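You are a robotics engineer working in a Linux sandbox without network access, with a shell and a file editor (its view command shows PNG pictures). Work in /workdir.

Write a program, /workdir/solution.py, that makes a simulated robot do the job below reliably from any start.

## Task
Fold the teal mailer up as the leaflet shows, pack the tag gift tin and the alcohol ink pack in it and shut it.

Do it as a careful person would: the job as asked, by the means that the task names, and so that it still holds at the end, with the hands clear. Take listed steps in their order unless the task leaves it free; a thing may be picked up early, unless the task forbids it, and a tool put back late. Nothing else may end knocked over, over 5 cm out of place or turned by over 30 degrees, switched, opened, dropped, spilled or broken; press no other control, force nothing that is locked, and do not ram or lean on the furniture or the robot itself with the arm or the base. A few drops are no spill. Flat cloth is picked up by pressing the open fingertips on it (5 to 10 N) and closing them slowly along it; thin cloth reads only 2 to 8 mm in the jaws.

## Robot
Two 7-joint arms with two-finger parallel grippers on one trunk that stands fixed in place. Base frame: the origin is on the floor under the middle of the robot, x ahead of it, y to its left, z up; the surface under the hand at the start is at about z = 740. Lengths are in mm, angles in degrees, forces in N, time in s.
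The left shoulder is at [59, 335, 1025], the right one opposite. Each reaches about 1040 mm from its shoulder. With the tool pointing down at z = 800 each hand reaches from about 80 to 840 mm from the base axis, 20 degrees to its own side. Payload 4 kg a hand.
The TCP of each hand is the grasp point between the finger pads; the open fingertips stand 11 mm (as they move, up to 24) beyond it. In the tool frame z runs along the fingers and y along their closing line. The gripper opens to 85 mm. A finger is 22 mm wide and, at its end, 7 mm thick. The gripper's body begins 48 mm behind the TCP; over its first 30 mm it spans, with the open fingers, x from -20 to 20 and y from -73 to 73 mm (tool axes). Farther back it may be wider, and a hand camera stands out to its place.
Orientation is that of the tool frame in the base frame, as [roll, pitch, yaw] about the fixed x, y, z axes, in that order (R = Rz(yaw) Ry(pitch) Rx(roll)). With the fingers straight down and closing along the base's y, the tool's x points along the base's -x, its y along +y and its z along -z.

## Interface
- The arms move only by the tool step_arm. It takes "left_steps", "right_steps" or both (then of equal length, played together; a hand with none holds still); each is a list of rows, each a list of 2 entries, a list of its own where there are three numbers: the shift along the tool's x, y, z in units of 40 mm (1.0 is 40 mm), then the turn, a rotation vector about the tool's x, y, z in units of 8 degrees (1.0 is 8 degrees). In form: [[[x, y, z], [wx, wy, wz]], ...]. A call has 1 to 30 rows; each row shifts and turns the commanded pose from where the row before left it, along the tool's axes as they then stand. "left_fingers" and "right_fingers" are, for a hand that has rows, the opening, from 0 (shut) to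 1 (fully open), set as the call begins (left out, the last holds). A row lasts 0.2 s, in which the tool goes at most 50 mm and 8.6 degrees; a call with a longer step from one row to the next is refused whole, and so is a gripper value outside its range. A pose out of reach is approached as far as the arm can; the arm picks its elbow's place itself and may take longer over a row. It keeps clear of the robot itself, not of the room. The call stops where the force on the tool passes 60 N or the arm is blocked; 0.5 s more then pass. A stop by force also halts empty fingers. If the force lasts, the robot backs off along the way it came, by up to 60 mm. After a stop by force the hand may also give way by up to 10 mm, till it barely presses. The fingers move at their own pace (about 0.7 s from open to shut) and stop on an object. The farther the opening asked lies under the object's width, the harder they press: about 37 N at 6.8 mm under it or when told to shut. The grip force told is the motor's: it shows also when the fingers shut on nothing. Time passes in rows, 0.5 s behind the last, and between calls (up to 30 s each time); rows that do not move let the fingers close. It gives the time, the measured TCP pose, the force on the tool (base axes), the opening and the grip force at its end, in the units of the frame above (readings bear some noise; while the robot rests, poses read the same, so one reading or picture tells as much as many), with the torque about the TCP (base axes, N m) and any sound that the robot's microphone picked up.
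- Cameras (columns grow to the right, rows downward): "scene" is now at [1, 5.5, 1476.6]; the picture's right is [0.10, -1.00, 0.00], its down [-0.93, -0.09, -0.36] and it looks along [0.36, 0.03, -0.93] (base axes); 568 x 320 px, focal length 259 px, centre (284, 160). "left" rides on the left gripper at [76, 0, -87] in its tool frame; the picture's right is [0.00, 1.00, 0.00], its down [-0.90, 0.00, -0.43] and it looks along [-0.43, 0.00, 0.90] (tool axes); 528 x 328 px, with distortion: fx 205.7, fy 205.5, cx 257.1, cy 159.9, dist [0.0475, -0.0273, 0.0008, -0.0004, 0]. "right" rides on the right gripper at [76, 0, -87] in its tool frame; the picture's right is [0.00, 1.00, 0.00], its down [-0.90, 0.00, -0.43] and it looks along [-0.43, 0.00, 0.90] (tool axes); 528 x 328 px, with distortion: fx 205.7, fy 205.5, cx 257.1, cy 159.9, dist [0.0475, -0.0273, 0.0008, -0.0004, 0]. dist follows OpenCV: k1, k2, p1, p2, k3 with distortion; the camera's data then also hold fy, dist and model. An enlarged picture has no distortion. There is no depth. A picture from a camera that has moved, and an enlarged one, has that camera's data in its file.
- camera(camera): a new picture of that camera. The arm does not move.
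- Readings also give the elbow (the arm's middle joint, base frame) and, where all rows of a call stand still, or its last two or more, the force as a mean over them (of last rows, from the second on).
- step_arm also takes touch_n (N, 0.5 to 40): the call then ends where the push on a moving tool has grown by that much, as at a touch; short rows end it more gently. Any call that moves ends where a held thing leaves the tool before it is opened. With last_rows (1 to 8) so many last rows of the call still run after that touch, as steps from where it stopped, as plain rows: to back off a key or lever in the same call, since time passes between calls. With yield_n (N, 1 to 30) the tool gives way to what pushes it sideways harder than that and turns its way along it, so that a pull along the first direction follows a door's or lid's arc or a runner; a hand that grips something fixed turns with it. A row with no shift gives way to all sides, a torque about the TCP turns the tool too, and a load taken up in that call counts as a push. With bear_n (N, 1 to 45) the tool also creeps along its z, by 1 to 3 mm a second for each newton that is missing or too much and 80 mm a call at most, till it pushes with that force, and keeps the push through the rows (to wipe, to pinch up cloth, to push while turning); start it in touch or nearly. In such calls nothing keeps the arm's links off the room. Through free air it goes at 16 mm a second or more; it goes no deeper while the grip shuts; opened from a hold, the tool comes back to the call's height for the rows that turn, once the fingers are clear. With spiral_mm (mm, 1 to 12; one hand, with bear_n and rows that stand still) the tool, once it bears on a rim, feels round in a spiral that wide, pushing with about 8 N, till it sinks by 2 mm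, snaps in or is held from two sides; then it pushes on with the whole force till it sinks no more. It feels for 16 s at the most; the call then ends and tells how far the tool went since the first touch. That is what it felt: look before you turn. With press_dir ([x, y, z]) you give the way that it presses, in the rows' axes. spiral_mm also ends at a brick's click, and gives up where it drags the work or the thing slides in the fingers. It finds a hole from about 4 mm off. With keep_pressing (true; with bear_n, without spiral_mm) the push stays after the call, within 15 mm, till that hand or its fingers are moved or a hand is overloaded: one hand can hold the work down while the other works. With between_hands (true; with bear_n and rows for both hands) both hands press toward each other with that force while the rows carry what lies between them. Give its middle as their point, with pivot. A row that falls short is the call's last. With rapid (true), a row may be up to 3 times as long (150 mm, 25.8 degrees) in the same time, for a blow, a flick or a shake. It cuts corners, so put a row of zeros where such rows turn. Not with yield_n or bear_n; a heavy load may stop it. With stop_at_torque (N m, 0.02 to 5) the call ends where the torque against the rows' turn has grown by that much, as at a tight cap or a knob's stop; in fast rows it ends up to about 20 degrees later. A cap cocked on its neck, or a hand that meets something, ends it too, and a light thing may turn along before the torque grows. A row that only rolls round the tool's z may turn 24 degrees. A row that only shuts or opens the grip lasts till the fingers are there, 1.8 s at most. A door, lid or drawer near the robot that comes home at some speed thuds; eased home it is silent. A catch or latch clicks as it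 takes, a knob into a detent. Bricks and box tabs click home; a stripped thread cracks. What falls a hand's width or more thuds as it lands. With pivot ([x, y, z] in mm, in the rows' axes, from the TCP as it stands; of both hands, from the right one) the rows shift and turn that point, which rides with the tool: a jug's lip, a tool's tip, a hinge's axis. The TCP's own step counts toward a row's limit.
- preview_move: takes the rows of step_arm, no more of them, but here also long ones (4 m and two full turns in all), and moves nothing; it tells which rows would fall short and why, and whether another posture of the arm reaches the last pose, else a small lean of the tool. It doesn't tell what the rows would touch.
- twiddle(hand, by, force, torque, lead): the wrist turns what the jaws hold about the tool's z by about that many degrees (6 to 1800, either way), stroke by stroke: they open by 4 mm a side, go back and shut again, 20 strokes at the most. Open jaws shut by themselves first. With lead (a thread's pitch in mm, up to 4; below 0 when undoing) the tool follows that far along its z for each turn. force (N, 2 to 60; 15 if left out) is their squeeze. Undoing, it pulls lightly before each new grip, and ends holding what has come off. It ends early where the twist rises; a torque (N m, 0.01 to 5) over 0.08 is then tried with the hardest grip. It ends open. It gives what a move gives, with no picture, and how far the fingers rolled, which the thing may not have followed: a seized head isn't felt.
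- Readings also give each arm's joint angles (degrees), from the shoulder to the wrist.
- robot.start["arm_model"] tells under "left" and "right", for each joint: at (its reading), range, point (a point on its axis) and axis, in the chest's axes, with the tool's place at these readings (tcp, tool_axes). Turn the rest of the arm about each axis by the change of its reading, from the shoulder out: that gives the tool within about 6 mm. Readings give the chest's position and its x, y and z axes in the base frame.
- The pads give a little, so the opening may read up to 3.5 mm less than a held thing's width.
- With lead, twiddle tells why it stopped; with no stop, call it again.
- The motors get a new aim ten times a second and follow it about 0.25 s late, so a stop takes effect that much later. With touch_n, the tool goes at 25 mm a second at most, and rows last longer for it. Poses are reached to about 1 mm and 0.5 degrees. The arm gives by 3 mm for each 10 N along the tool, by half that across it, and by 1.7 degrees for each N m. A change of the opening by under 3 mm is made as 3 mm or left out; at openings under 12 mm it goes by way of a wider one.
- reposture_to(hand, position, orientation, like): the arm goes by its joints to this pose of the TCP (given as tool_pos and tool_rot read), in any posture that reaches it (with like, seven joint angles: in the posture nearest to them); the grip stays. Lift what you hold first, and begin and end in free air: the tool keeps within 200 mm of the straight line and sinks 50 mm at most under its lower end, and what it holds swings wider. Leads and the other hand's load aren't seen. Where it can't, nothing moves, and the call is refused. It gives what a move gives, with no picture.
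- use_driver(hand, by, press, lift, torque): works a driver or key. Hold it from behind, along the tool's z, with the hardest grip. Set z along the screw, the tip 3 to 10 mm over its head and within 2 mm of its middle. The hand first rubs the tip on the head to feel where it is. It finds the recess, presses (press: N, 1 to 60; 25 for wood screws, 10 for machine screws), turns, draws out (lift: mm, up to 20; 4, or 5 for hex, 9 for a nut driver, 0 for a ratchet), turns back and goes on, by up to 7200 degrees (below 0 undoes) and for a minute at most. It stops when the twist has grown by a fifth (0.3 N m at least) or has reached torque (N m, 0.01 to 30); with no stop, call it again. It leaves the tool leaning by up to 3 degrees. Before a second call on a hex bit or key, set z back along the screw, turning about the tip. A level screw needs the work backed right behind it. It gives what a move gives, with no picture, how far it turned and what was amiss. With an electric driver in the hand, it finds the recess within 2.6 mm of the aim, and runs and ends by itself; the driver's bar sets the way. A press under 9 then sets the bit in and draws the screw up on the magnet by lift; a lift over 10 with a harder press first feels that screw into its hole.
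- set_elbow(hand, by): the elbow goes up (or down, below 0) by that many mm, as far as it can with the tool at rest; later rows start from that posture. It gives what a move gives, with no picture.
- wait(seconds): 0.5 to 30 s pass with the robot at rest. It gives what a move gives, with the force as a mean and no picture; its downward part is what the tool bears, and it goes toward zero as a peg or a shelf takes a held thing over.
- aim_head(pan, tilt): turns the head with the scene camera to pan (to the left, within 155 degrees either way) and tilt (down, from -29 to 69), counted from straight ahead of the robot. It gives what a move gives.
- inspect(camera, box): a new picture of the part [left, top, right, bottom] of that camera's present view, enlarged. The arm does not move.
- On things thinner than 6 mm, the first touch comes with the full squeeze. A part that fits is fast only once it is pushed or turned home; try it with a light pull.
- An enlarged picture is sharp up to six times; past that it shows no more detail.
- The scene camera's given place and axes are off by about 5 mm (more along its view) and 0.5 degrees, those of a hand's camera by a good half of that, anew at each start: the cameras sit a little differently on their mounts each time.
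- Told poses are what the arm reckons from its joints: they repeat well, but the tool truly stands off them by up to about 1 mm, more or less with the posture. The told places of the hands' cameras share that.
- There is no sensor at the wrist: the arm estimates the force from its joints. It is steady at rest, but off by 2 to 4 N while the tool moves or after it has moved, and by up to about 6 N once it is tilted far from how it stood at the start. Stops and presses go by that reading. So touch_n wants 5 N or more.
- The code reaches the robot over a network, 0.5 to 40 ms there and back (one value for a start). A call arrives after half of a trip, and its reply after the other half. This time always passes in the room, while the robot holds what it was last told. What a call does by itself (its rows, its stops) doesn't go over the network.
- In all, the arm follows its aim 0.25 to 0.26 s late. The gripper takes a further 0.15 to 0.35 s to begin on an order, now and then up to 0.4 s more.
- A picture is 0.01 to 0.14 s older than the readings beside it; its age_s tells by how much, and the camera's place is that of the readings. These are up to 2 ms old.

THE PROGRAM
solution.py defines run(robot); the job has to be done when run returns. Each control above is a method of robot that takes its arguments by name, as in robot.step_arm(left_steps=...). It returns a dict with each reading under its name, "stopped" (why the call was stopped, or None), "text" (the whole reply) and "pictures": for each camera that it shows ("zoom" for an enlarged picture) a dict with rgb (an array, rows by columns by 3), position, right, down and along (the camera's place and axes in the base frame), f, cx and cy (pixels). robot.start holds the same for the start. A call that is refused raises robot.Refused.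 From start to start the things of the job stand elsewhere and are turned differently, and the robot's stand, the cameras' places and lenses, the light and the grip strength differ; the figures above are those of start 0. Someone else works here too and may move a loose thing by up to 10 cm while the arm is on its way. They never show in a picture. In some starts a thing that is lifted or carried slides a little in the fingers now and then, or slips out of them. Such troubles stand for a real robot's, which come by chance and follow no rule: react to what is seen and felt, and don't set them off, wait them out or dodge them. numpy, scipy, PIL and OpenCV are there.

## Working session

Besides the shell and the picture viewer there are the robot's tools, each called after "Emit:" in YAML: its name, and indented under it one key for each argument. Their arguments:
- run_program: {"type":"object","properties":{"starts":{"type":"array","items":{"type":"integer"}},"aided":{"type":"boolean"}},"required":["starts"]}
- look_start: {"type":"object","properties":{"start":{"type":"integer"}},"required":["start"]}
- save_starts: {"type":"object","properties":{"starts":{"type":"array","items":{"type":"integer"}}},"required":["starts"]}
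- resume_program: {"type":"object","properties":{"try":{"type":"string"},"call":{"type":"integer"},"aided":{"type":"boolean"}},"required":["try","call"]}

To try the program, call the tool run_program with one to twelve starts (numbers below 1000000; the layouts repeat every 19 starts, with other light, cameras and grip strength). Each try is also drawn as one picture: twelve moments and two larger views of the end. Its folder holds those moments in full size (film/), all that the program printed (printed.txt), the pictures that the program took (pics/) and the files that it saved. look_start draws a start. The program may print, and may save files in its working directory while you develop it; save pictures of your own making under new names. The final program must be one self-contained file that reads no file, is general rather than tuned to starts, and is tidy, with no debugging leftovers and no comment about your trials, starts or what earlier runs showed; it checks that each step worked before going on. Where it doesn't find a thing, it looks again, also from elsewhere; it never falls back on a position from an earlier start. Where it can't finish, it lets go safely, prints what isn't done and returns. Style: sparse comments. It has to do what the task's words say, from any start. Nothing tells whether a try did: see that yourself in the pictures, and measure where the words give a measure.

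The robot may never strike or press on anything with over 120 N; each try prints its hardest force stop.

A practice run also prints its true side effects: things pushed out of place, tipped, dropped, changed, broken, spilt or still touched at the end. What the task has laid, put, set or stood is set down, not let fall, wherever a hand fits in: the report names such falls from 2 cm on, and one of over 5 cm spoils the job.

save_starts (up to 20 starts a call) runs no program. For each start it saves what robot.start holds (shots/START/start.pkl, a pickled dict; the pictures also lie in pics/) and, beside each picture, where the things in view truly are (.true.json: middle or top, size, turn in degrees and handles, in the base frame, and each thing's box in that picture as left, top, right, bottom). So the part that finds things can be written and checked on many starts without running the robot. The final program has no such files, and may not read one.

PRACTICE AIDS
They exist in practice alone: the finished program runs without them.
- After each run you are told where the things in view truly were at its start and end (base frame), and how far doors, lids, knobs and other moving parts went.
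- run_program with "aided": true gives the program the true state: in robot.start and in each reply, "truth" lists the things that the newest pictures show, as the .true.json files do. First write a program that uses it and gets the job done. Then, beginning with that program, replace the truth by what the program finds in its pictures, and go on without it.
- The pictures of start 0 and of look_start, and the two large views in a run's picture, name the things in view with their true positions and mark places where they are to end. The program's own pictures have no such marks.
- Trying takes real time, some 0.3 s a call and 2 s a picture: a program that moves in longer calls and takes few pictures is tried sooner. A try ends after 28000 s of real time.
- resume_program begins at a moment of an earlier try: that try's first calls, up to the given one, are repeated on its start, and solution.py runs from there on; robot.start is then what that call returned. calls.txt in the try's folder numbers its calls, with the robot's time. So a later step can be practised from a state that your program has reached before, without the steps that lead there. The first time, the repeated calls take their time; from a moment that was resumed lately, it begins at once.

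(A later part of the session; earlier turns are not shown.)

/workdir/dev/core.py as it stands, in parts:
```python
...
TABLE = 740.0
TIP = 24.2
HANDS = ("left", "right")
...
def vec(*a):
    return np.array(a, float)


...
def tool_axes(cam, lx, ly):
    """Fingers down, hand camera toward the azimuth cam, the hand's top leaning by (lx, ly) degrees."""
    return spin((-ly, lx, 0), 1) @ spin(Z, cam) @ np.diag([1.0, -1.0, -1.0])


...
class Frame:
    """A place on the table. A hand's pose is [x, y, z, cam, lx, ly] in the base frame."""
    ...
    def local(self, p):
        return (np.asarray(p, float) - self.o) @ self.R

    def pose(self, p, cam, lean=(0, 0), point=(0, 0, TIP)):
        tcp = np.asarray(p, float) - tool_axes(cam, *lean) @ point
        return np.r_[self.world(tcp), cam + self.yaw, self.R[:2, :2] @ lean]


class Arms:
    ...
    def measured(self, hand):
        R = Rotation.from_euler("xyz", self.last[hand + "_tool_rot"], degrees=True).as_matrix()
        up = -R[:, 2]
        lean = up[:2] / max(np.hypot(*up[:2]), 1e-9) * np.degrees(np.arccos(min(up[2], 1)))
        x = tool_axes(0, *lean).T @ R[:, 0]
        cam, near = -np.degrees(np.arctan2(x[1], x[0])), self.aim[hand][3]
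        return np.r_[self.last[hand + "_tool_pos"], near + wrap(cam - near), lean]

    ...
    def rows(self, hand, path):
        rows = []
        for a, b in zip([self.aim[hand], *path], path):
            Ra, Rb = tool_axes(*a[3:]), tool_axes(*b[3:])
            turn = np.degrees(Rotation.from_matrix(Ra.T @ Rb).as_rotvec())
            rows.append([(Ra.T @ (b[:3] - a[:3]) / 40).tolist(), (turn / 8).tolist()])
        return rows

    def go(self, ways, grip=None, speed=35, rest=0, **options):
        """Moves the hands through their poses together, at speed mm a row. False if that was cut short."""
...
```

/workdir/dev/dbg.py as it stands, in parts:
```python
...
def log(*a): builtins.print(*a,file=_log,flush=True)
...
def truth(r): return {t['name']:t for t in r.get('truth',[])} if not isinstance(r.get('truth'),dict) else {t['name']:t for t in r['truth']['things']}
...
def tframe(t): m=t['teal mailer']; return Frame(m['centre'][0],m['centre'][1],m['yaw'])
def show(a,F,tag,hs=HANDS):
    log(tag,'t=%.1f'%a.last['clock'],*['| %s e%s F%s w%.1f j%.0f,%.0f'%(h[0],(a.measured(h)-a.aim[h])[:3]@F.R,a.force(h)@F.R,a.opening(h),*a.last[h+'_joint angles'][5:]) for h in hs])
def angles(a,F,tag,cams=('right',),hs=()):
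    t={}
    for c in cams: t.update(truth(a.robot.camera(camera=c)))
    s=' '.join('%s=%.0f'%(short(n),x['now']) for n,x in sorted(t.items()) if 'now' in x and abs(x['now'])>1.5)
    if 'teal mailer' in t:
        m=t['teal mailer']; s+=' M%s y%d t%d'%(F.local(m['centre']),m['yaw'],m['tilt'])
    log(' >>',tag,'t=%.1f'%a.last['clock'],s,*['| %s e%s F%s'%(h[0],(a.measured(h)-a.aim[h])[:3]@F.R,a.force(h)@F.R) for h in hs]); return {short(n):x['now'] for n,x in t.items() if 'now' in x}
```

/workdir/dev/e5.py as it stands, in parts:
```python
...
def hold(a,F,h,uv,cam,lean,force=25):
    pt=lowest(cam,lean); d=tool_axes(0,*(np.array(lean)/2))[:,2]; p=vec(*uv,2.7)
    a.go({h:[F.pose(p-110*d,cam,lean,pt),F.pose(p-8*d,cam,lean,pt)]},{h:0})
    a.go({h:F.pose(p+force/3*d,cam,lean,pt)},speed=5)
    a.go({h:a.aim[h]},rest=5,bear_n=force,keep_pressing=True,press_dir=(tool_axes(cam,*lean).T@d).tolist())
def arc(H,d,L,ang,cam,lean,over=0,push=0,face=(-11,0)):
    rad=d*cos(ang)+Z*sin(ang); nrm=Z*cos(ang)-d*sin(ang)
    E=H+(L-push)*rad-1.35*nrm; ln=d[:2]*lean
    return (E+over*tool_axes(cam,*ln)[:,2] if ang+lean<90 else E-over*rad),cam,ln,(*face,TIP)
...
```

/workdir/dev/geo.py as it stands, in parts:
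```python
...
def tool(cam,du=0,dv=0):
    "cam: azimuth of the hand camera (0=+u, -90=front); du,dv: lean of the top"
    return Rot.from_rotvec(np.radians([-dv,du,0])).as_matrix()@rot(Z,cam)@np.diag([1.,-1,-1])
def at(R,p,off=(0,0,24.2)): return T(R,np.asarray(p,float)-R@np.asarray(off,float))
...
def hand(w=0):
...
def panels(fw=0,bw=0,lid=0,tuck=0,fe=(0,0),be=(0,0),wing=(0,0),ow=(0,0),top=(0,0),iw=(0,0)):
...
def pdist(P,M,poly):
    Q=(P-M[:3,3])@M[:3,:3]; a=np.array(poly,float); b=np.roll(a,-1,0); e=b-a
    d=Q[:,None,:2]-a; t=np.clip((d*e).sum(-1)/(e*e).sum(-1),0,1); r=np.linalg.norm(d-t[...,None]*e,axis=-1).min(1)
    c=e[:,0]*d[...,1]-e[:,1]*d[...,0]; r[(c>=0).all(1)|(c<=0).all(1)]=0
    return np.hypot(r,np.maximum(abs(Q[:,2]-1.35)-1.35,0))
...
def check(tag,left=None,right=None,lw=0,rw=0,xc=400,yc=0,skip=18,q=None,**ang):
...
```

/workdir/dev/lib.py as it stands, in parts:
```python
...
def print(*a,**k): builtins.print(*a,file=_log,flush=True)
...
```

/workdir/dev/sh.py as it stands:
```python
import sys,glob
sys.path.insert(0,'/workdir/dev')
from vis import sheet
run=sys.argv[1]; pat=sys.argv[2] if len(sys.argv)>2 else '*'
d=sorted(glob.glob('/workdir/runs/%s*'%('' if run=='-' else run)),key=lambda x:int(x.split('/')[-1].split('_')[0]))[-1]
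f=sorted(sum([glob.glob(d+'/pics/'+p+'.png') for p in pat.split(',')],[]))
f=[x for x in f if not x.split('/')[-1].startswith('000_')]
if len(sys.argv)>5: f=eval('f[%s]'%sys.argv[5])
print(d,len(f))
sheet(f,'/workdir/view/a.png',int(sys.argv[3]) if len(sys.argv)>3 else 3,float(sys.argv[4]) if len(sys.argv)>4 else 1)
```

Emit:
run_program:
  starts: [10]
  aided: true

```text
start 10: the program ran to its end; ended at 32 s after 29 calls; force stops 1, the hardest at 60 N; side effects: order mailer is still touched; picture: runs/018_start10/film.png
truly, at the start (base frame, mm): teal mailer middle [390.0, 22.0, 741.0], turned -80.0 degrees; tag gift tin middle [386.0, 327.0, 748.0], turned -40.0 degrees; teal mailer inside top [393.0, 23.0, 743.0], turned -80.0 degrees; alcohol ink pack middle [401.0, -374.0, 754.0], turned -28.0 degrees; teal mailer left back ear middle [458.0, 151.0, 741.0], turned to 0.0 degrees (shut 90.0, open 0.0); teal mailer left lid wing middle [549.0, 159.0, 741.0], turned to 0.0 degrees (shut 90.0, open 0.0); teal mailer left inner wall middle [355.0, 222.0, 741.0], turned to 0.0 degrees (shut 90.0, open 0.0); teal mailer left wall top middle [361.0, 186.0, 741.0], turned to 0.0 degrees (shut 90.0, open 0.0); teal mailer left outer wall middle [368.0, 148.0, 741.0], turned to -0.0 degrees (shut 90.0, open 0.0); teal mailer right inner wall middle [424.0, -178.0, 741.0], turned to 0.0 degrees (shut 90.0, open 0.0); teal mailer right wall top middle [418.0, -141.0, 741.0], turned to 0.0 degrees (shut 90.0, open 0.0); teal mailer right back ear middle [498.0, -76.0, 741.0], turned to 0.0 degrees (shut 90.0, open 0.0); teal mailer back wall middle [479.0, 38.0, 741.0], turned to -0.0 degrees (shut 90.0, open 0.0); teal mailer lid middle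 [567.0, 53.0, 741.0], turned to -0.0 degrees (shut 90.0, open 0.0); teal mailer right outer wall middle [411.0, -104.0, 741.0], turned to -0.0 degrees (shut 90.0, open 0.0); teal mailer right lid wing middle [586.0, -53.0, 741.0], turned to 0.0 degrees (shut 90.0, open 0.0)
truly, at the end (base frame, mm): teal mailer middle [405.0, 21.0, 741.0], turned -80.0 degrees; tag gift tin middle [386.0, 327.0, 748.0], turned -40.0 degrees; teal mailer inside top [408.0, 22.0, 743.0], turned -80.0 degrees; alcohol ink pack middle [401.0, -374.0, 754.0], turned -28.0 degrees; teal mailer back wall middle [494.0, 38.0, 741.0], turned to -0.0 degrees (shut 90.0, open 0.0); teal mailer front wall middle [315.0, 5.0, 743.0], turned to 3.3 degrees (shut 90.0, open 0.0); teal mailer right outer wall middle [428.0, -105.0, 742.0], turned to 0.0 degrees (shut 90.0, open 0.0); teal mailer right back ear middle [514.0, -76.0, 742.0], turned to 0.1 degrees (shut 90.0, open 0.0); teal mailer right front ear middle [337.0, -108.0, 743.0], turned to 0.0 degrees (shut 90.0, open 0.0); teal mailer left outer wall middle [381.0, 147.0, 742.0], turned to 0.0 degrees (shut 90.0, open 0.0); teal mailer left back ear middle [472.0, 151.0, 742.0], turned to 0.0 degrees (shut 90.0, open 0.0); teal mailer right wall top middle [435.0, -142.0, 742.0], turned to -0.0 degrees (shut 90.0, open 0.0); teal mailer left front ear middle [296.0, 118.0, 743.0], turned to 0.0 degrees (shut 90.0, open 0.0); teal mailer lid middle [582.0, 54.0, 741.0], turned to 0.0 degrees (shut 90.0, open 0.0); teal mailer left wall top middle [375.0, 184.0, 742.0], turned to 0.0 degrees (shut 90.0, open 0.0); teal mailer right lid wing middle [601.0, -52.0, 742.0], turned to 0.0 degrees (shut 90.0, open 0.0)
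truly, parts that move: teal mailer left back ear turns from 90 (shut) to 0 (open) degrees: 0 at the start, 0 to 0 on the way, 0 at the end; teal mailer left lid wing turns from 90 (shut) to 0 (open) degrees: 0 at the start, 0 to 0 on the way, 0 at the end; teal mailer left inner wall turns from 90 (shut) to 0 (open) degrees: 0 at the start, 0 to 0 on the way, 0 at the end; teal mailer left wall top turns from 90 (shut) to 0 (open) degrees: 0 at the start, 0 to 0 on the way, 0 at the end; teal mailer left outer wall turns from 90 (shut) to 0 (open) degrees: -0 at the start, -0 to 0.2 on the way, 0 at the end; teal mailer right inner wall turns from 90 (shut) to 0 (open) degrees: 0 at the start, 0 to 0 on the way, 0 at the end; teal mailer right wall top turns from 90 (shut) to 0 (open) degrees: 0 at the start, 0 to 0 on the way, -0 at the end; teal mailer right back ear turns from 90 (shut) to 0 (open) degrees: 0 at the start, 0 to 0.1 on the way, 0.1 at the end
```

```bash
cd /workdir; dev/lg
```

```text
hold t=7.2 | l e[-0.7 -0.3 6.9] F[-8.7 -3.7 25.2] w0.0 j21,125 | r e[-0.3 -0.6 0.6] F[-0.9 -1. -0.3] w0.0 j48,107
dz -0.3000000000000682
 >> push10 n3 t=12.7 M[2. 5.7 1. ] y-80 t0 | l e[2.8 3.3 6.8] F[-4.5 -0.1 25.7] | r e[0.3 -0.2 0.3] F[1.2 0.6 0.1]
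 >> free t=13.8 M[2. 5.7 1. ] y-80 t0 | r e[0.6 -0.5 -0.1] F[0.6 0.9 0.4]
dz -0.3000000000000682
 TEXT t=18.8 stopped in row 10 (left hand): the force on the tool passed its limit at 60 N (the readings are from after the stop); the commanded pose is now the measured one
 >> push13 n5 t=18.8 M[3.2 6.5 1. ] y-80 t0 | l e[2.9 3.3 7.7] F[-0.4 -0.3 1.7] | r e[0. 0. 0.] F[-0.3 1.1 1.1]
 >> free t=20.1 M[3.2 6.5 1. ] y-80 t0 | r e[0.1 -0.8 0.2] F[0.6 -0.1 0.2]
dz -0.3000000000000682
 >> push13 n3 t=24.9 FW=3 M[3.1 11.6 1. ] y-80 t0 | l e[3.3 4.4 7.7] F[0.9 0.4 1.9] | r e[0.1 -1.1 -0.1] F[-0.1 0.2 -0.2]
 >> free t=26.0 FW=3 M[3.1 11.6 1. ] y-80 t0 | r e[0.5 -0.7 -0.9] F[0.6 0.1 -1.6]
dz -0.3000000000000682
 >> push16 n4 t=31.0 FW=3 M[3.6 14.6 1. ] y-80 t0 | l e[3.1 4.7 7.7] F[0.8 0.9 1.6] | r e[0.6 -1.1 -0.2] F[0.2 -1.3 -1.5]
 >> free t=32.1 FW=3 M[3.6 14.6 1. ] y-80 t0 | r e[0.6 -0.6 -0.8] F[1. -0.3 -0.2]
```

```bash
cd /workdir; python3 - <<'E'
s=open('dev/e5.py').read()
s=s[:s.index("def run")]+'''def lift(a,F,h,H,d,L,cam,key,pushes,top=40,speed=15):
    face=(11*np.sign(-d@tool_axes(cam,0,0)[:,0]),0); pt=(*face,TIP)
    for push in pushes:
        a.go({h:[F.pose(H+d*(L+6)+Z*60,cam,point=pt),F.pose(H+d*(L+6)+Z*5,cam,point=pt)]},speed=30)
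        a.go({h:F.pose(H+d*(L+6)-Z*4,cam,point=pt)},speed=3,rest=1)
        dz=a.measured(h)[2]-TIP-TABLE+0.1; log('dz',dz)
        A=lambda ang,p: F.pose(*arc(H+Z*dz,d,L,ang,cam,0,0,p,face))
        a.go({h:[A(0,-6),A(0,push)]},speed=3); angles(a,F,'push%d'%push,[h],hs=HANDS)
        for a0,a1 in ((0,top/2),(top/2,top)):
            a.go({h:[A(x,push) for x in np.linspace(a0,a1,5)[1:]]},speed=speed); t=angles(a,F,'up%d'%a1,[h],hs=[h])
        a.go({h:A(top,-15)},speed=10); t=angles(a,F,'free',[h],hs=[h])
        if t.get(key,0)>5: break
    a.go({h:A(top,-15)+vec(0,0,40,0,0,0)})
def run(robot):
    a=Arms(robot); F=tframe(truth(robot.camera(camera='scene'))); W=Frame(0,0,0)
    a.go({'right':W.pose((330,-60,60),-180,(20,0))},{'left':0,'right':0}); robot.camera(camera='right')
    for x in (200,170,150,130):
        for ln in (0,-15,-30):
            r=robot.preview_move(right_steps=a.rows('right',[W.pose((x,-30,30),-180,(ln,0)),W.pose((x,-30,-10),-180,(ln,0))])); log(x,ln,r['text'][:150].replace('\\n',' '))
    a.go({'right':F.pose((200,0,120),-180),'left':F.pose((-40,0,150),-90,(-12,0))},{'left':0,'right':0})
    hold(a,F,'left',(10,0),-90,(-12,0),20); show(a,F,'hold')
    lift(a,F,'right',vec(93.3,0,1.35),X,141.2,-180,'ROW',(4,6,8))
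    a.go({'right':F.pose((150,250,150),-90)})
    lift(a,F,'right',vec(10,56.5,1.35),Y,240.5,-90,'BW',(4,6,8))
    angles(a,F,'end',['scene'])
'''
open('dev/e5.py','w').write(s)
E
dev/mk e5.py
```

```text
(no output)
```

Emit:
run_program:
  starts: [2]
  aided: true

```text
start 2: the program ran to its end; ended at 70 s after 83 calls; force stops 0; side effects: order mailer is still touched; picture: runs/019_start2/film.png
truly, at the start (base frame, mm): teal mailer middle [346.0, -35.0, 741.0], turned -89.0 degrees; tag gift tin middle [335.0, 317.0, 748.0], turned 138.0 degrees; teal mailer inside top [350.0, -35.0, 743.0], turned -89.0 degrees; alcohol ink pack middle [421.0, -365.0, 754.0], turned -41.0 degrees; teal mailer right back ear middle [437.0, -149.0, 741.0], turned to 0.0 degrees (shut 90.0, open 0.0); teal mailer right inner wall middle [348.0, -238.0, 741.0], turned to 0.0 degrees (shut 90.0, open 0.0); teal mailer right lid wing middle [528.0, -140.0, 741.0], turned to 0.0 degrees (shut 90.0, open 0.0); teal mailer right wall top middle [348.0, -200.0, 741.0], turned to 0.0 degrees (shut 90.0, open 0.0); teal mailer left back ear middle [435.0, 81.0, 741.0], turned to 0.0 degrees (shut 90.0, open 0.0); teal mailer right outer wall middle [348.0, -163.0, 741.0], turned to -0.0 degrees (shut 90.0, open 0.0); teal mailer left lid wing middle [525.0, 75.0, 741.0], turned to 0.0 degrees (shut 90.0, open 0.0); teal mailer left outer wall middle [345.0, 93.0, 741.0], turned to -0.0 degrees (shut 90.0, open 0.0); teal mailer left wall top middle [345.0, 131.0, 741.0], turned to 0.0 degrees (shut 90.0, open 0.0); teal mailer left inner wall middle [344.0, 169.0, 741.0], turned to 0.0 degrees (shut 90.0, open 0.0); teal mailer back wall middle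 [437.0, -34.0, 741.0], turned to -0.0 degrees (shut 90.0, open 0.0); teal mailer lid middle [527.0, -33.0, 741.0], turned to -0.0 degrees (shut 90.0, open 0.0)
truly, at the end (base frame, mm): teal mailer middle [345.0, -35.0, 741.0], turned -90.0 degrees; tag gift tin middle [335.0, 317.0, 748.0], turned 138.0 degrees; teal mailer inside top [349.0, -35.0, 743.0], turned -90.0 degrees; alcohol ink pack middle [421.0, -365.0, 754.0], turned -41.0 degrees; teal mailer back wall middle [436.0, -36.0, 745.0], turned to 5.5 degrees (shut 90.0, open 0.0); teal mailer front wall middle [255.0, -35.0, 742.0], turned to 0.1 degrees (shut 90.0, open 0.0); teal mailer right outer wall middle [345.0, -163.0, 744.0], turned to 4.8 degrees (shut 90.0, open 0.0); teal mailer right back ear middle [435.0, -151.0, 745.0], turned to 0.0 degrees (shut 90.0, open 0.0); teal mailer right front ear middle [255.0, -150.0, 742.0], turned to 0.0 degrees (shut 90.0, open 0.0); teal mailer left outer wall middle [346.0, 93.0, 742.0], turned to 0.1 degrees (shut 90.0, open 0.0); teal mailer right wall top middle [345.0, -201.0, 748.0], turned to 3.7 degrees (shut 90.0, open 0.0); teal mailer left back ear middle [435.0, 79.0, 745.0], turned to 0.1 degrees (shut 90.0, open 0.0); teal mailer left front ear middle [256.0, 80.0, 742.0], turned to 0.0 degrees (shut 90.0, open 0.0); teal mailer lid middle [525.0, -36.0, 757.0], turned to 4.1 degrees (shut 90.0, open 0.0); teal mailer left wall top middle [346.0, 130.0, 742.0], turned to -0.0 degrees (shut 90.0, open 0.0); teal mailer right inner wall middle [345.0, -238.0, 754.0], turned to 1.3 degrees (shut 90.0, open 0.0)
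truly, parts that move: teal mailer right back ear turns from 90 (shut) to 0 (open) degrees: 0 at the start, 0 to 0 on the way, 0 at the end; teal mailer right inner wall turns from 90 (shut) to 0 (open) degrees: 0 at the start, -1.3 to 15.5 on the way, 1.3 at the end; teal mailer right lid wing turns from 90 (shut) to 0 (open) degrees: 0 at the start, 0 to 0.5 on the way, 0.5 at the end; teal mailer right wall top turns from 90 (shut) to 0 (open) degrees: 0 at the start, -1.3 to 18.7 on the way, 3.7 at the end; teal mailer left back ear turns from 90 (shut) to 0 (open) degrees: 0 at the start, 0 to 0.1 on the way, 0.1 at the end; teal mailer right outer wall turns from 90 (shut) to 0 (open) degrees: -0 at the start, -0 to 23.9 on the way, 4.8 at the end; teal mailer left lid wing turns from 90 (shut) to 0 (open) degrees: 0 at the start, 0 to 0 on the way, 0 at the end; teal mailer left outer wall turns from 90 (shut) to 0 (open) degrees: -0 at the start, -0 to 0.2 on the way, 0.1 at the end
```

```bash
cd /workdir; dev/lg; python3 dev/sh.py - '*' 3 0.8 '[1,2,7,-3,-2,-1]' 2>/dev/null || python3 dev/sh.py - '*' 3 0.7 '1::3'
```

```text
200 0 every row is in reach
200 -15 every row is in reach
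200 -30 every row is in reach
170 0 right hand would fall short: row 2 (row 2: the arm would meet the robot's body; short by 15.0 mm and 0.0 degrees; no clear posture reaches the last po
170 -15 right hand would fall short: row 2 (row 2: the arm would meet the robot's body; short by 17.0 mm and 0.0 degrees; no clear posture reaches the last po
170 -30 right hand would fall short: row 2 (row 2: the arm would meet the robot's body; short by 29.0 mm and 0.0 degrees; no clear posture reaches the last po
150 0 right hand would fall short: row 2 (row 2: the arm would meet the robot's body; short by 14.0 mm and 0.0 degrees; no clear posture reaches the last po
150 -15 right hand would fall short: row 2 (row 2: the arm would meet the robot's body; short by 17.0 mm and 0.0 degrees; no clear posture reaches the last po
150 -30 right hand would fall short: row 1, 2 (row 1: the arm would meet the robot's body; short by 10.0 mm and 2.0 degrees; no clear posture reaches the last
130 0 right hand would fall short: row 2 (row 2: the arm would meet the robot's body; short by 15.0 mm and 0.0 degrees; no clear posture reaches the last po
130 -15 right hand would fall short: row 2 (row 2: the arm would meet the robot's body; short by 17.0 mm and 0.0 degrees; no clear posture reaches the last po
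130 -30 right hand would fall short: row 1, 2 (row 1: the arm would meet the robot's body; short by 19.0 mm and 4.0 degrees; no clear posture reaches the last
hold t=10.1 | l e[-0.7 -0.1 5.2] F[-5.5 -4.1 18.7] w0.0 j22,104 | r e[0.3 -0.4 0. ] F[-0.6 -0.4 -0.4] w0.0 j42,55
dz -0.4
 >> push4 t=14.5 M[0. 0. 1.] y-89 t0 | l e[-0.6 -0. 5.2] F[-5.7 -4. 18.9] | r e[4.9 -0.5 0. ] F[10.4 0.7 0.7]
 >> up20 t=15.8 RIW=13 ROW=7 RWT=13 M[0. 0. 1.] y-89 t0 | r e[1.8 -0.5 0.1] F[4.2 -1.9 -0.9]
 >> up40 t=17.2 M[0. 0. 1.] y-89 t0 | r e[0.4 -0.7 0.2] F[2.7 -0.3 -1. ]
 >> free t=18.1 M[0. 0. 1.] y-89 t0 | r e[0. -0.4 0.6] F[1.7 0.8 -1.8]
dz -0.5000000000000228
 >> push6 t=22.2 M[0. 0. 1.] y-89 t0 | l e[-0.4 0.1 5.2] F[-6. -4.1 19. ] | r e[7. -1. 0.2] F[16.3 0.1 0.6]
 >> up20 t=23.5 RIW=16 ROW=3 RWT=18 M[0. 0. 1.] y-89 t0 | r e[2. -1. -0.3] F[5.2 -1.4 -0.6]
 >> up40 t=25.6 RWT=2 M[0. 0. 1.] y-89 t0 | r e[0.8 0. -1. ] F[0.4 -0. -0.1]
 >> free t=26.7 RWT=2 M[0. 0. 1.] y-89 t0 | r e[0.4 0.4 -0.1] F[-1.8 -0.5 -1.4]
dz -0.30000000000009097
 >> push8 t=31.0 RWT=2 M[-1. 1. 1.] y-90 t0 | l e[-0.5 0.2 5.1] F[-4.7 -3.4 18.3] | r e[7.7 -0.2 0.4] F[16.1 1.4 1.4]
 >> up20 t=32.4 RIW=14 ROW=5 RWT=17 M[-1. 1. 1.] y-90 t0 | r e[2.6 -0.4 -0.7] F[3.8 -1.4 0.7]
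 >> up40 t=33.7 RIW=15 ROW=24 RWT=19 M[-1. 1. 1.] y-90 t0 | r e[1.1 -0.1 0.3] F[2.8 -1.8 -0.7]
 >> free t=34.8 ROW=4 RWT=4 M[-1. 1. 1.] y-90 t0 | r e[0.7 0.1 0.1] F[-1.1 -0.3 0.1]
dz -0.6000000000000455
 >> push4 t=43.7 ROW=5 RWT=4 M[-1. 0. 1.] y-90 t0 | l e[0.2 0.4 5.1] F[-3.9 -3.7 19.9] | r e[3. 4.3 0.1] F[-2.1 9.1 -0.3]
 >> up20 t=45.8 BW=10 LID=12 ROW=5 RWT=4 TF=5 M[-1. 0. 1.] y-90 t0 | r e[3. 3.3 0. ] F[-0.1 3.9 -0.8]
 >> up40 t=48.1 LID=3 ROW=5 RWT=4 M[-1. 0. 1.] y-90 t0 | r e[1.5 0.7 -0.3] F[0.6 0.6 -0.8]
 >> free t=49.0 LID=3 ROW=5 RWT=4 M[-1. 0. 1.] y-90 t0 | r e[1. -0.1 -0.7] F[1.9 -0.6 -0.5]
dz -0.4
 >> push6 t=53.8 LID=3 ROW=5 RWT=4 M[0. 0. 1.] y-90 t0 | l e[1. -0.1 5.1] F[-2.4 -5.4 19.1] | r e[3.7 5.3 0.8] F[-1.6 10.4 0.6]
 >> up20 t=55.9 BW=10 LID=16 ROW=5 RWT=4 TF=4 M[0. 0. 1.] y-90 t0 | r e[3.1 1.1 -0.8] F[1.7 3.2 -0.8]
 >> up40 t=58.0 BW=25 LID=21 ROW=5 RWT=4 TF=5 M[0. 0. 1.] y-90 t0 | r e[1.4 -0.4 -0. ] F[0. 2.6 -1.4]
 >> free t=59.1 BW=4 LID=4 ROW=5 RWT=4 M[0. 0. 1.] y-90 t0 | r e[1.5 0.2 -0.1] F[0.1 -2.1 -1.8]
dz -0.6000000000000455
 >> push8 t=64.0 BW=4 LID=4 ROW=5 RWT=4 M[-0. -1. 1.] y-90 t0 | l e[1.4 -0.2 5.1] F[-2.6 -5.8 19.7] | r e[2.3 5.4 1.5] F[-2. 10.8 0.7]
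 >> up20 t=66.1 BW=14 LID=12 ROW=5 RWT=4 TF=2 M[-0. -1. 1.] y-90 t0 | r e[1. 0.7 -0.7] F[-2.2 0.9 -2.1]
 >> up40 t=68.4 BW=26 LID=20 ROW=5 RWT=4 TF=4 M[-0. -1. 1.] y-90 t0 | r e[1.5 1. -0.1] F[-0.6 3. 0.5]
 >> free t=69.5 BW=6 LID=4 ROW=5 RWT=4 M[-0. -1. 1.] y-90 t0 | r e[1.6 0.4 -0.9] F[-0.1 -0.3 0.1]
 >> end t=70.5 BW=6 LID=4 ROW=5 RWT=4 M[-0. -1. 1.] y-90 t0
/workdir/runs/019_start2 9
```

```bash
cd /workdir; ls runs/019_start2/pics | head -5; python3 dev/sh.py - '*' 2 1 '1:2'; cp view/a.png view/b.png
```

```text
000_left.json
000_left.png
000_right.json
000_right.png
000_scene.json
/workdir/runs/019_start2 1
```

View /workdir/runs/019_start2/film.png

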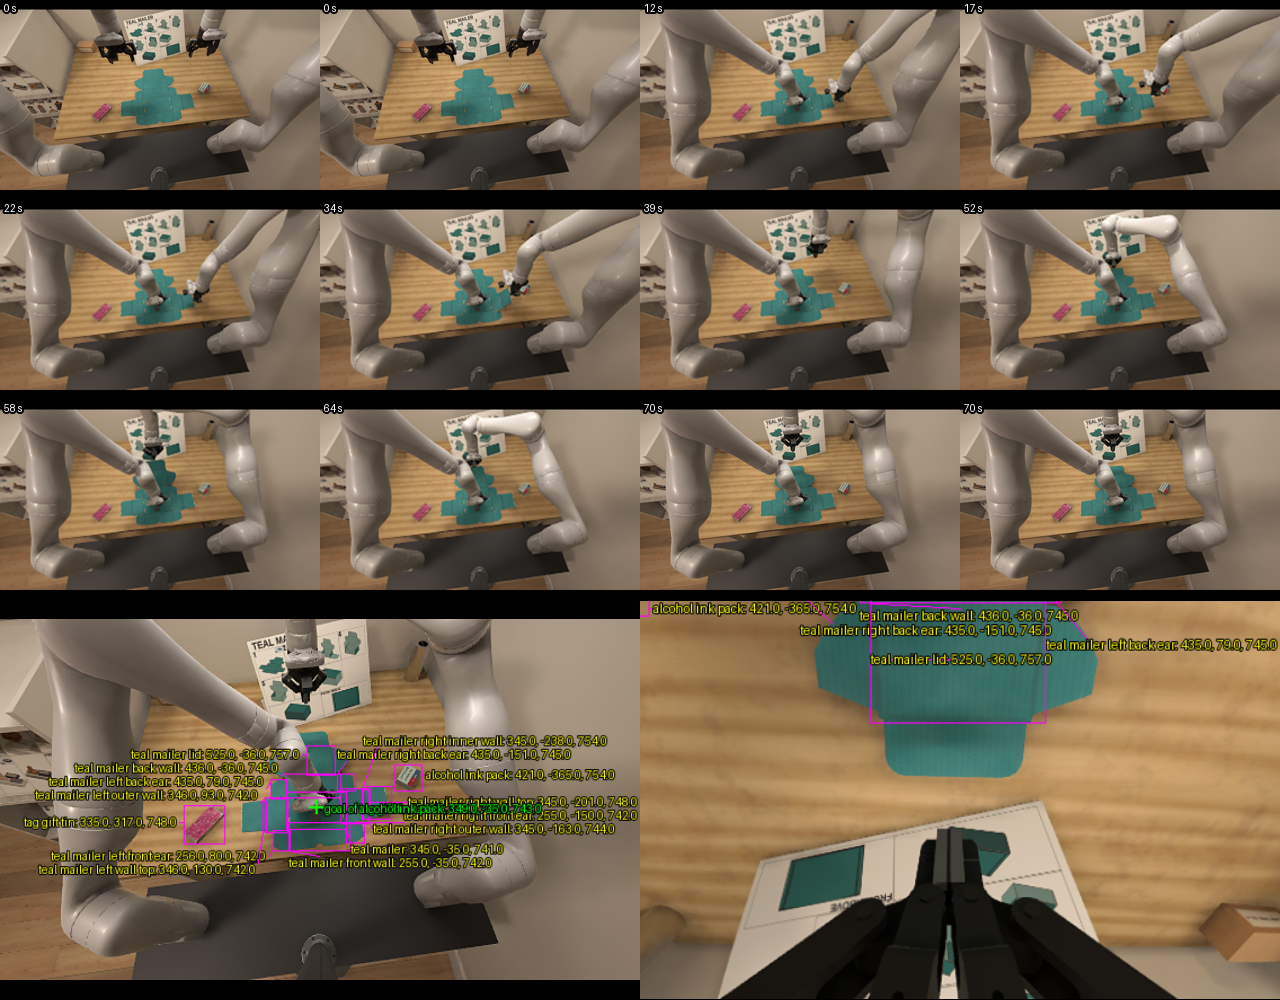

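View /workdir/view/b.png

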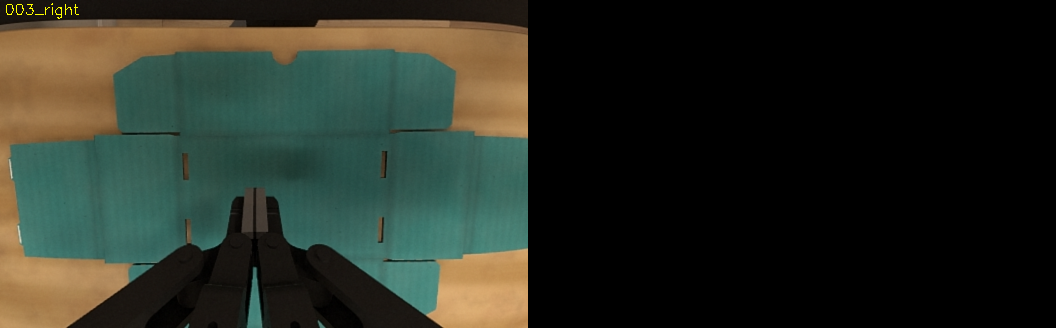

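```bash
cd /workdir; sed -i "s/'%s=%.0f'%(short(n),x\['now'\]) for n,x in sorted(t.items()) if 'now' in x and abs(x\['now'\])>1.5/('%s=%.0f' if abs(x['now'])>5 else '%s=%.1f')%(short(n),x['now']) for n,x in sorted(t.items()) if 'now' in x and abs(x['now'])>0.45/" dev/dbg.py; python3 - <<'E'
s=open('dev/e5.py').read()
s=s[:s.index("def lift")]+'''def run(robot):
    a=Arms(robot); F=tframe(truth(robot.camera(camera='scene')))
    a.go({'right':F.pose((60,-140,120),-90),'left':F.pose((-40,50,150),-90,(-12,0))},{'left':0,'right':0})
    hold(a,F,'left',(15,40),-90,(-12,0),22); show(a,F,'hold')
    h='right'; d=-Y; L=68.5; cam=-90; face=(-11,0); pt=(*face,TIP); dv=0
    for push,n,uu in ((7,6,25),(7,3,25),(7,6,0),(9,6,25),(9,3,25),(9,6,25)):
        H=vec(uu,-56.5+dv,1.35)
        a.go({h:[F.pose(H+d*(L+4)+Z*30,cam,point=pt),F.pose(H+d*(L+4)+Z*5,cam,point=pt)]},speed=20)
        a.go({h:F.pose(H+d*(L+4)-Z*4,cam,point=pt)},speed=3,rest=1)
        dz=a.measured(h)[2]-TIP-TABLE
        A=lambda ang,p: F.pose(*arc(H+Z*dz,d,L,ang,cam,0,0,p,face))
        ex=6 if uu==0 else 0
        a.go({h:[A(0,-4)-vec(0,0,1,0,0,0),A(0,push+ex)-vec(0,0,1,0,0,0)]},speed=3); angles(a,F,'push%d'%push,[h],hs=HANDS)
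        a.go({h:[A(x,push+ex) for x in np.linspace(0,21,n+1)[1:]]},speed=40); t=angles(a,F,' up n%d'%n,hs=[h])
        if t.get('FW',0)>5: a.go({h:[A(x,push+ex) for x in np.linspace(21,42,n+1)[1:]]},speed=40); t=angles(a,F,' up2',hs=[h])
        a.go({h:A(42,-12)},speed=10); t=angles(a,F,' free')
        dv=F.local(truth(robot.camera(camera=h))['teal mailer']['centre'])[1]
        if t.get('FW',0)>8: break
    else: return
    B=lambda ang: F.pose(*arc(H,d,L,ang,-90,np.interp(ang,[0,10,40,80],[12,12,20,0]),10))
    a.go({'right':[B(14)+np.r_[F.R@(d*15+Z*30),0,0,0],B(14)+np.r_[F.R@d*15,0,0,0],B(14)]},speed=15)
    cur=14
    for top,wait in ((40,0),(90,0),(130,0),(130,15),(140,0),(150,0)):
        a.go({'right':[B(x) for x in np.linspace(cur,top,9)[1:]]},speed=20,rest=1)
        if wait: robot.wait(seconds=wait)
        angles(a,F,'at%d'%top,hs=['right']); cur=top
        if top>100:
            cur=55; a.go({'right':[B(x) for x in np.linspace(top,cur,9)[1:]]},speed=20,rest=1); angles(a,F,'  back')
'''
open('dev/e6.py','w').write(s)
E
dev/mk e6.py
```

```text
(no output)
```

Emit:
run_program:
  starts: [10]
  aided: true

```text
start 10: the program ran to its end; ended at 80 s after 67 calls; force stops 1, the hardest at 60 N; side effects: order mailer is still touched; picture: runs/020_start10/film.png
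truly, at the start (base frame, mm): teal mailer middle [390.0, 22.0, 741.0], turned -80.0 degrees; tag gift tin middle [386.0, 327.0, 748.0], turned -40.0 degrees; teal mailer inside top [393.0, 23.0, 743.0], turned -80.0 degrees; alcohol ink pack middle [401.0, -374.0, 754.0], turned -28.0 degrees; teal mailer left back ear middle [458.0, 151.0, 741.0], turned to 0.0 degrees (shut 90.0, open 0.0); teal mailer left lid wing middle [549.0, 159.0, 741.0], turned to 0.0 degrees (shut 90.0, open 0.0); teal mailer left inner wall middle [355.0, 222.0, 741.0], turned to 0.0 degrees (shut 90.0, open 0.0); teal mailer left wall top middle [361.0, 186.0, 741.0], turned to 0.0 degrees (shut 90.0, open 0.0); teal mailer left outer wall middle [368.0, 148.0, 741.0], turned to -0.0 degrees (shut 90.0, open 0.0); teal mailer right inner wall middle [424.0, -178.0, 741.0], turned to 0.0 degrees (shut 90.0, open 0.0); teal mailer right wall top middle [418.0, -141.0, 741.0], turned to 0.0 degrees (shut 90.0, open 0.0); teal mailer right back ear middle [498.0, -76.0, 741.0], turned to 0.0 degrees (shut 90.0, open 0.0); teal mailer back wall middle [479.0, 38.0, 741.0], turned to -0.0 degrees (shut 90.0, open 0.0); teal mailer lid middle [567.0, 53.0, 741.0], turned to -0.0 degrees (shut 90.0, open 0.0); teal mailer right outer wall middle [411.0, -104.0, 741.0], turned to -0.0 degrees (shut 90.0, open 0.0); teal mailer right lid wing middle [586.0, -53.0, 741.0], turned to 0.0 degrees (shut 90.0, open 0.0)
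truly, at the end (base frame, mm): teal mailer middle [446.0, 23.0, 741.0], turned -79.0 degrees; tag gift tin middle [386.0, 327.0, 748.0], turned -40.0 degrees; teal mailer inside top [450.0, 24.0, 743.0], turned -79.0 degrees; alcohol ink pack middle [401.0, -374.0, 754.0], turned -28.0 degrees; teal mailer front wall middle [365.0, 8.0, 764.0], turned to 41.3 degrees (shut 90.0, open 0.0); teal mailer back wall middle [536.0, 40.0, 742.0], turned to 0.0 degrees (shut 90.0, open 0.0); teal mailer right outer wall middle [470.0, -103.0, 742.0], turned to 0.0 degrees (shut 90.0, open 0.0); teal mailer right front ear middle [387.0, -105.0, 763.0], turned to 0.0 degrees (shut 90.0, open 0.0); teal mailer right back ear middle [555.0, -73.0, 742.0], turned to 0.1 degrees (shut 90.0, open 0.0); teal mailer left outer wall middle [422.0, 149.0, 741.0], turned to 0.0 degrees (shut 90.0, open 0.0); teal mailer left front ear middle [345.0, 121.0, 763.0], turned to -0.0 degrees (shut 90.0, open 0.0); teal mailer right wall top middle [477.0, -140.0, 742.0], turned to -0.0 degrees (shut 90.0, open 0.0); teal mailer left back ear middle [513.0, 153.0, 742.0], turned to 0.1 degrees (shut 90.0, open 0.0); teal mailer lid middle [623.0, 56.0, 742.0], turned to -0.0 degrees (shut 90.0, open 0.0); teal mailer left wall top middle [415.0, 186.0, 741.0], turned to 0.0 degrees (shut 90.0, open 0.0); teal mailer right inner wall middle [484.0, -177.0, 742.0], turned to 0.0 degrees (shut 90.0, open 0.0)
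truly, parts that move: teal mailer left back ear turns from 90 (shut) to 0 (open) degrees: 0 at the start, 0 to 0.1 on the way, 0.1 at the end; teal mailer left lid wing turns from 90 (shut) to 0 (open) degrees: 0 at the start, 0 to 0.1 on the way, 0.1 at the end; teal mailer left inner wall turns from 90 (shut) to 0 (open) degrees: 0 at the start, 0 to 0 on the way, 0 at the end; teal mailer left wall top turns from 90 (shut) to 0 (open) degrees: 0 at the start, -0.1 to 0 on the way, 0 at the end; teal mailer left outer wall turns from 90 (shut) to 0 (open) degrees: -0 at the start, -0 to 0.3 on the way, 0 at the end; teal mailer right inner wall turns from 90 (shut) to 0 (open) degrees: 0 at the start, 0 to 0 on the way, 0 at the end; teal mailer right wall top turns from 90 (shut) to 0 (open) degrees: 0 at the start, -0.1 to 0 on the way, -0 at the end; teal mailer right back ear turns from 90 (shut) to 0 (open) degrees: 0 at the start, 0 to 0.1 on the way, 0.1 at the end
```

```bash
cd /workdir; dev/lg
```

```text
hold t=7.1 | l e[-0. 0.3 5.3] F[-7.1 -4.2 22.4] w0.0 j23,123 | r e[-0.1 -0.8 0.3] F[0.5 -0.9 0.8] w0.0 j48,108
 >> push7 t=11.9 M[1.3 1.8 1. ] y-80 t0 | l e[1.5 1.8 5.3] F[-4.7 -1.7 20.3] | r e[0.3 -4.6 0.8] F[0.3 -10.5 4.9]
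 >> up n6 t=13.6 M[1.5 2.8 1. ] y-80 t0 | r e[-0.2 0.6 0.5] F[-0.8 0.2 0.1]
 >> free t=14.9 M[1.5 2.8 1. ] y-80 t0
 >> push7 t=19.1 M[1.5 2.8 1. ] y-80 t0 | l e[2. 2.4 5.1] F[-3.5 -0.4 21. ] | r e[-0.2 -6.8 1.4] F[1.9 -10.9 6.6]
 >> up n3 t=20.2 FW=16 M[2.7 3.6 2. ] y-80 t0 | r e[0.7 -6.2 -2.4] F[1. -9. -0.5]
 >> up2 t=21.4 M[2.7 3.6 1. ] y-80 t0 | r e[-0. 0.2 0.8] F[1.3 -0.3 -0.6]
 >> free t=22.3 M[2.7 3.6 1. ] y-80 t0
 >> push7 t=26.9 M[2.7 3.6 1. ] y-80 t0 | l e[2.6 3.7 5.1] F[-3.7 0.7 22.2] | r e[0.4 -4.2 1. ] F[1. -7.2 5.1]
 >> up n6 t=28.6 FW=2.0 M[2.7 3.6 1. ] y-80 t0 | r e[0.4 -0.7 0.4] F[0.5 -0.1 0.9]
 >> free t=29.9 FW=2.0 M[2.7 3.6 1. ] y-80 t0
 >> push9 t=34.3 FW=2.0 M[2.7 3.6 1. ] y-80 t0 | l e[2.7 3.7 5.1] F[-3.7 1.1 22.1] | r e[-0.3 -7.8 1. ] F[0.2 -10.7 6.8]
 >> up n6 t=36.0 FW=19 M[3. 5.6 1. ] y-80 t0 | r e[0.6 -6.3 -1.4] F[0.2 -11.1 -0.5]
 >> up2 t=37.8 FW=38 M[3. 5.6 1. ] y-80 t0 | r e[0.6 -6.7 0.2] F[0.7 -11.1 2.4]
 >> free t=38.9 FW=14 M[3. 5.6 1. ] y-80 t0
 >> at40 t=43.0 FW=35 M[3. 5.6 1. ] y-80 t0 | r e[-0.6 -2.1 0.2] F[-2.2 -4.4 -1.6]
 >> at90 t=45.4 FW=81 M[3. 5.6 2. ] y-80 t0 | r e[-0.1 -7.9 1.7] F[0.9 -15.3 3.1]
 >> at130 t=47.7 FW=96 M[4.3 18.5 1. ] y-80 t0 | r e[-3.8 -18.5 7.8] F[3.3 -39. 15.2]
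 >> back t=50.0 FW=48 M[3.8 15.6 1. ] y-81 t0
 >> at130 t=52.4 FW=93 M[4.8 21.5 1. ] y-81 t0 | r e[-4.9 -18.6 9.1] F[2. -37.7 17.7]
 >> back t=70.2 FW=53 M[4.3 18.5 1. ] y-81 t0
 TEXT t=72.5 stopped in row 9 (left hand): the force on the tool passed its limit at 60 N (the readings are from after the stop); the commanded pose is now the measured one
 >> at140 t=72.5 FW=55 M[7.7 49.4 2. ] y-80 t0 | r e[0. 0. 0.] F[0.2 1.6 0. ]
 >> back t=75.1 FW=48 M[7.6 54.5 1. ] y-80 t0
 >> at150 t=77.4 FW=40 M[6.7 60.8 1. ] y-80 t0 | r e[-6.2 -11.3 4.9] F[1.2 -21.6 11.1]
 >> back t=79.8 FW=41 M[8.7 55.3 1. ] y-79 t0
```

```bash
cd /workdir; cat >> dev/geo.py <<'E'
def low(R): return A(-11*np.clip(R[2,0]*30,-1,1),-7*np.clip(R[2,1]*30,-1,1),24.2)
def hp(uv,cam,du,dv,z=2.7): R=tool(cam,du,dv); return at(R,(*uv,z),low(R))
H0=hand(0); H0=H0[H0[:,2]<6][::3]
def clear(G,pns,Hn=H0,ign=('base',)):
    P=Hn@G[:3,:3].T+G[:3,3]
    return min(P[:,2].min()+10,*[pdist(P,*v).min() for pn in pns for k,v in pn.items() if k not in ign and abs(v[0][2,2])<.99])
def search(f,lo,hi,n=300):
    lo,hi=A(*lo),A(*hi); r=np.random.default_rng(0); xs=[lo+(hi-lo)*r.random(len(lo)) for _ in range(n)]; best=max((f(x),tuple(x)) for x in xs)
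    for i in range(n):
        x=np.clip(np.array(best[1])+(hi-lo)*r.normal(size=len(lo))*.08,lo,hi); best=max(best,(f(x),tuple(x)))
    print('%.0f'%best[0],np.array(best[1])); return best[1]
E
dev/g <<'E'
pns=[panels(fw=77,bw=b,lid=5) for b in (110,125,140)]
for c0,c1 in ((-160,-50),(-50,50),(50,190)):
    x=search(lambda x:clear(hp(x[:2],*x[2:]),pns),(-85,-45,c0,-55,-30),(-30,0,c1,0,10),120)
    check('',hp(x[:2],*x[2:]),fw=77,bw=140,lid=5)
for uv,c,l in (((-150,-30),-90,(-25,0)),((-150,-30),0,(-25,0)),((-150,-30),180,(-25,0)),((-155,-20),-90,(-35,0)),((-120,-30),180,(-35,0))):
    check(str((uv,c,l)),hp(uv,c,*l),fw=77,bw=140,lid=5)
E
```

```text
0 [-30.   0. -50.  -1. -25.]
 | l Lwing 0 bw 0 tbl 19 ik 0 j6 28 j7 4 wr[ 273.   37. 1052.]
0 [-30.   0.  50.  -1. -25.]
 | l bw 0 fw 0 tbl 19 ik 0 j6 3 j7 -16 wr[ 273.   33. 1052.]
0 [-30.   0. 190.  -1. -25.]
 | l Lwing 0 bw 0 tbl 18 ik 0 j6 29 j7 125 wr[ 270.   25. 1050.]
((-150, -30), -90, (-25, 0)) | l Lwing 0 Ltop 15 tbl 18 ik 0 j6 9 j7 123 wr[ 370.  285. 1048.]
((-150, -30), 0, (-25, 0)) | l Lwing 7 Lfe 8 tbl 20 ik 0 j6 7 j7 65 wr[ 370.  281. 1050.]
((-150, -30), 180, (-25, 0)) | l Lwing 7 Lfe 8 tbl 20 ik 0 j6 9 j7 -53 wr[ 370.  281. 1050.]
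((-155, -20), -90, (-35, 0)) | l Lwing 5 Liw 13 tbl 16 ik 0 j6 11 j7 -127 wr[ 380.  341. 1020.]
((-120, -30), 180, (-35, 0)) | l Lfe 0 Lwing 0 tbl 18 ik 0 j6 5 j7 -31 wr[ 370.  302. 1022.]
```

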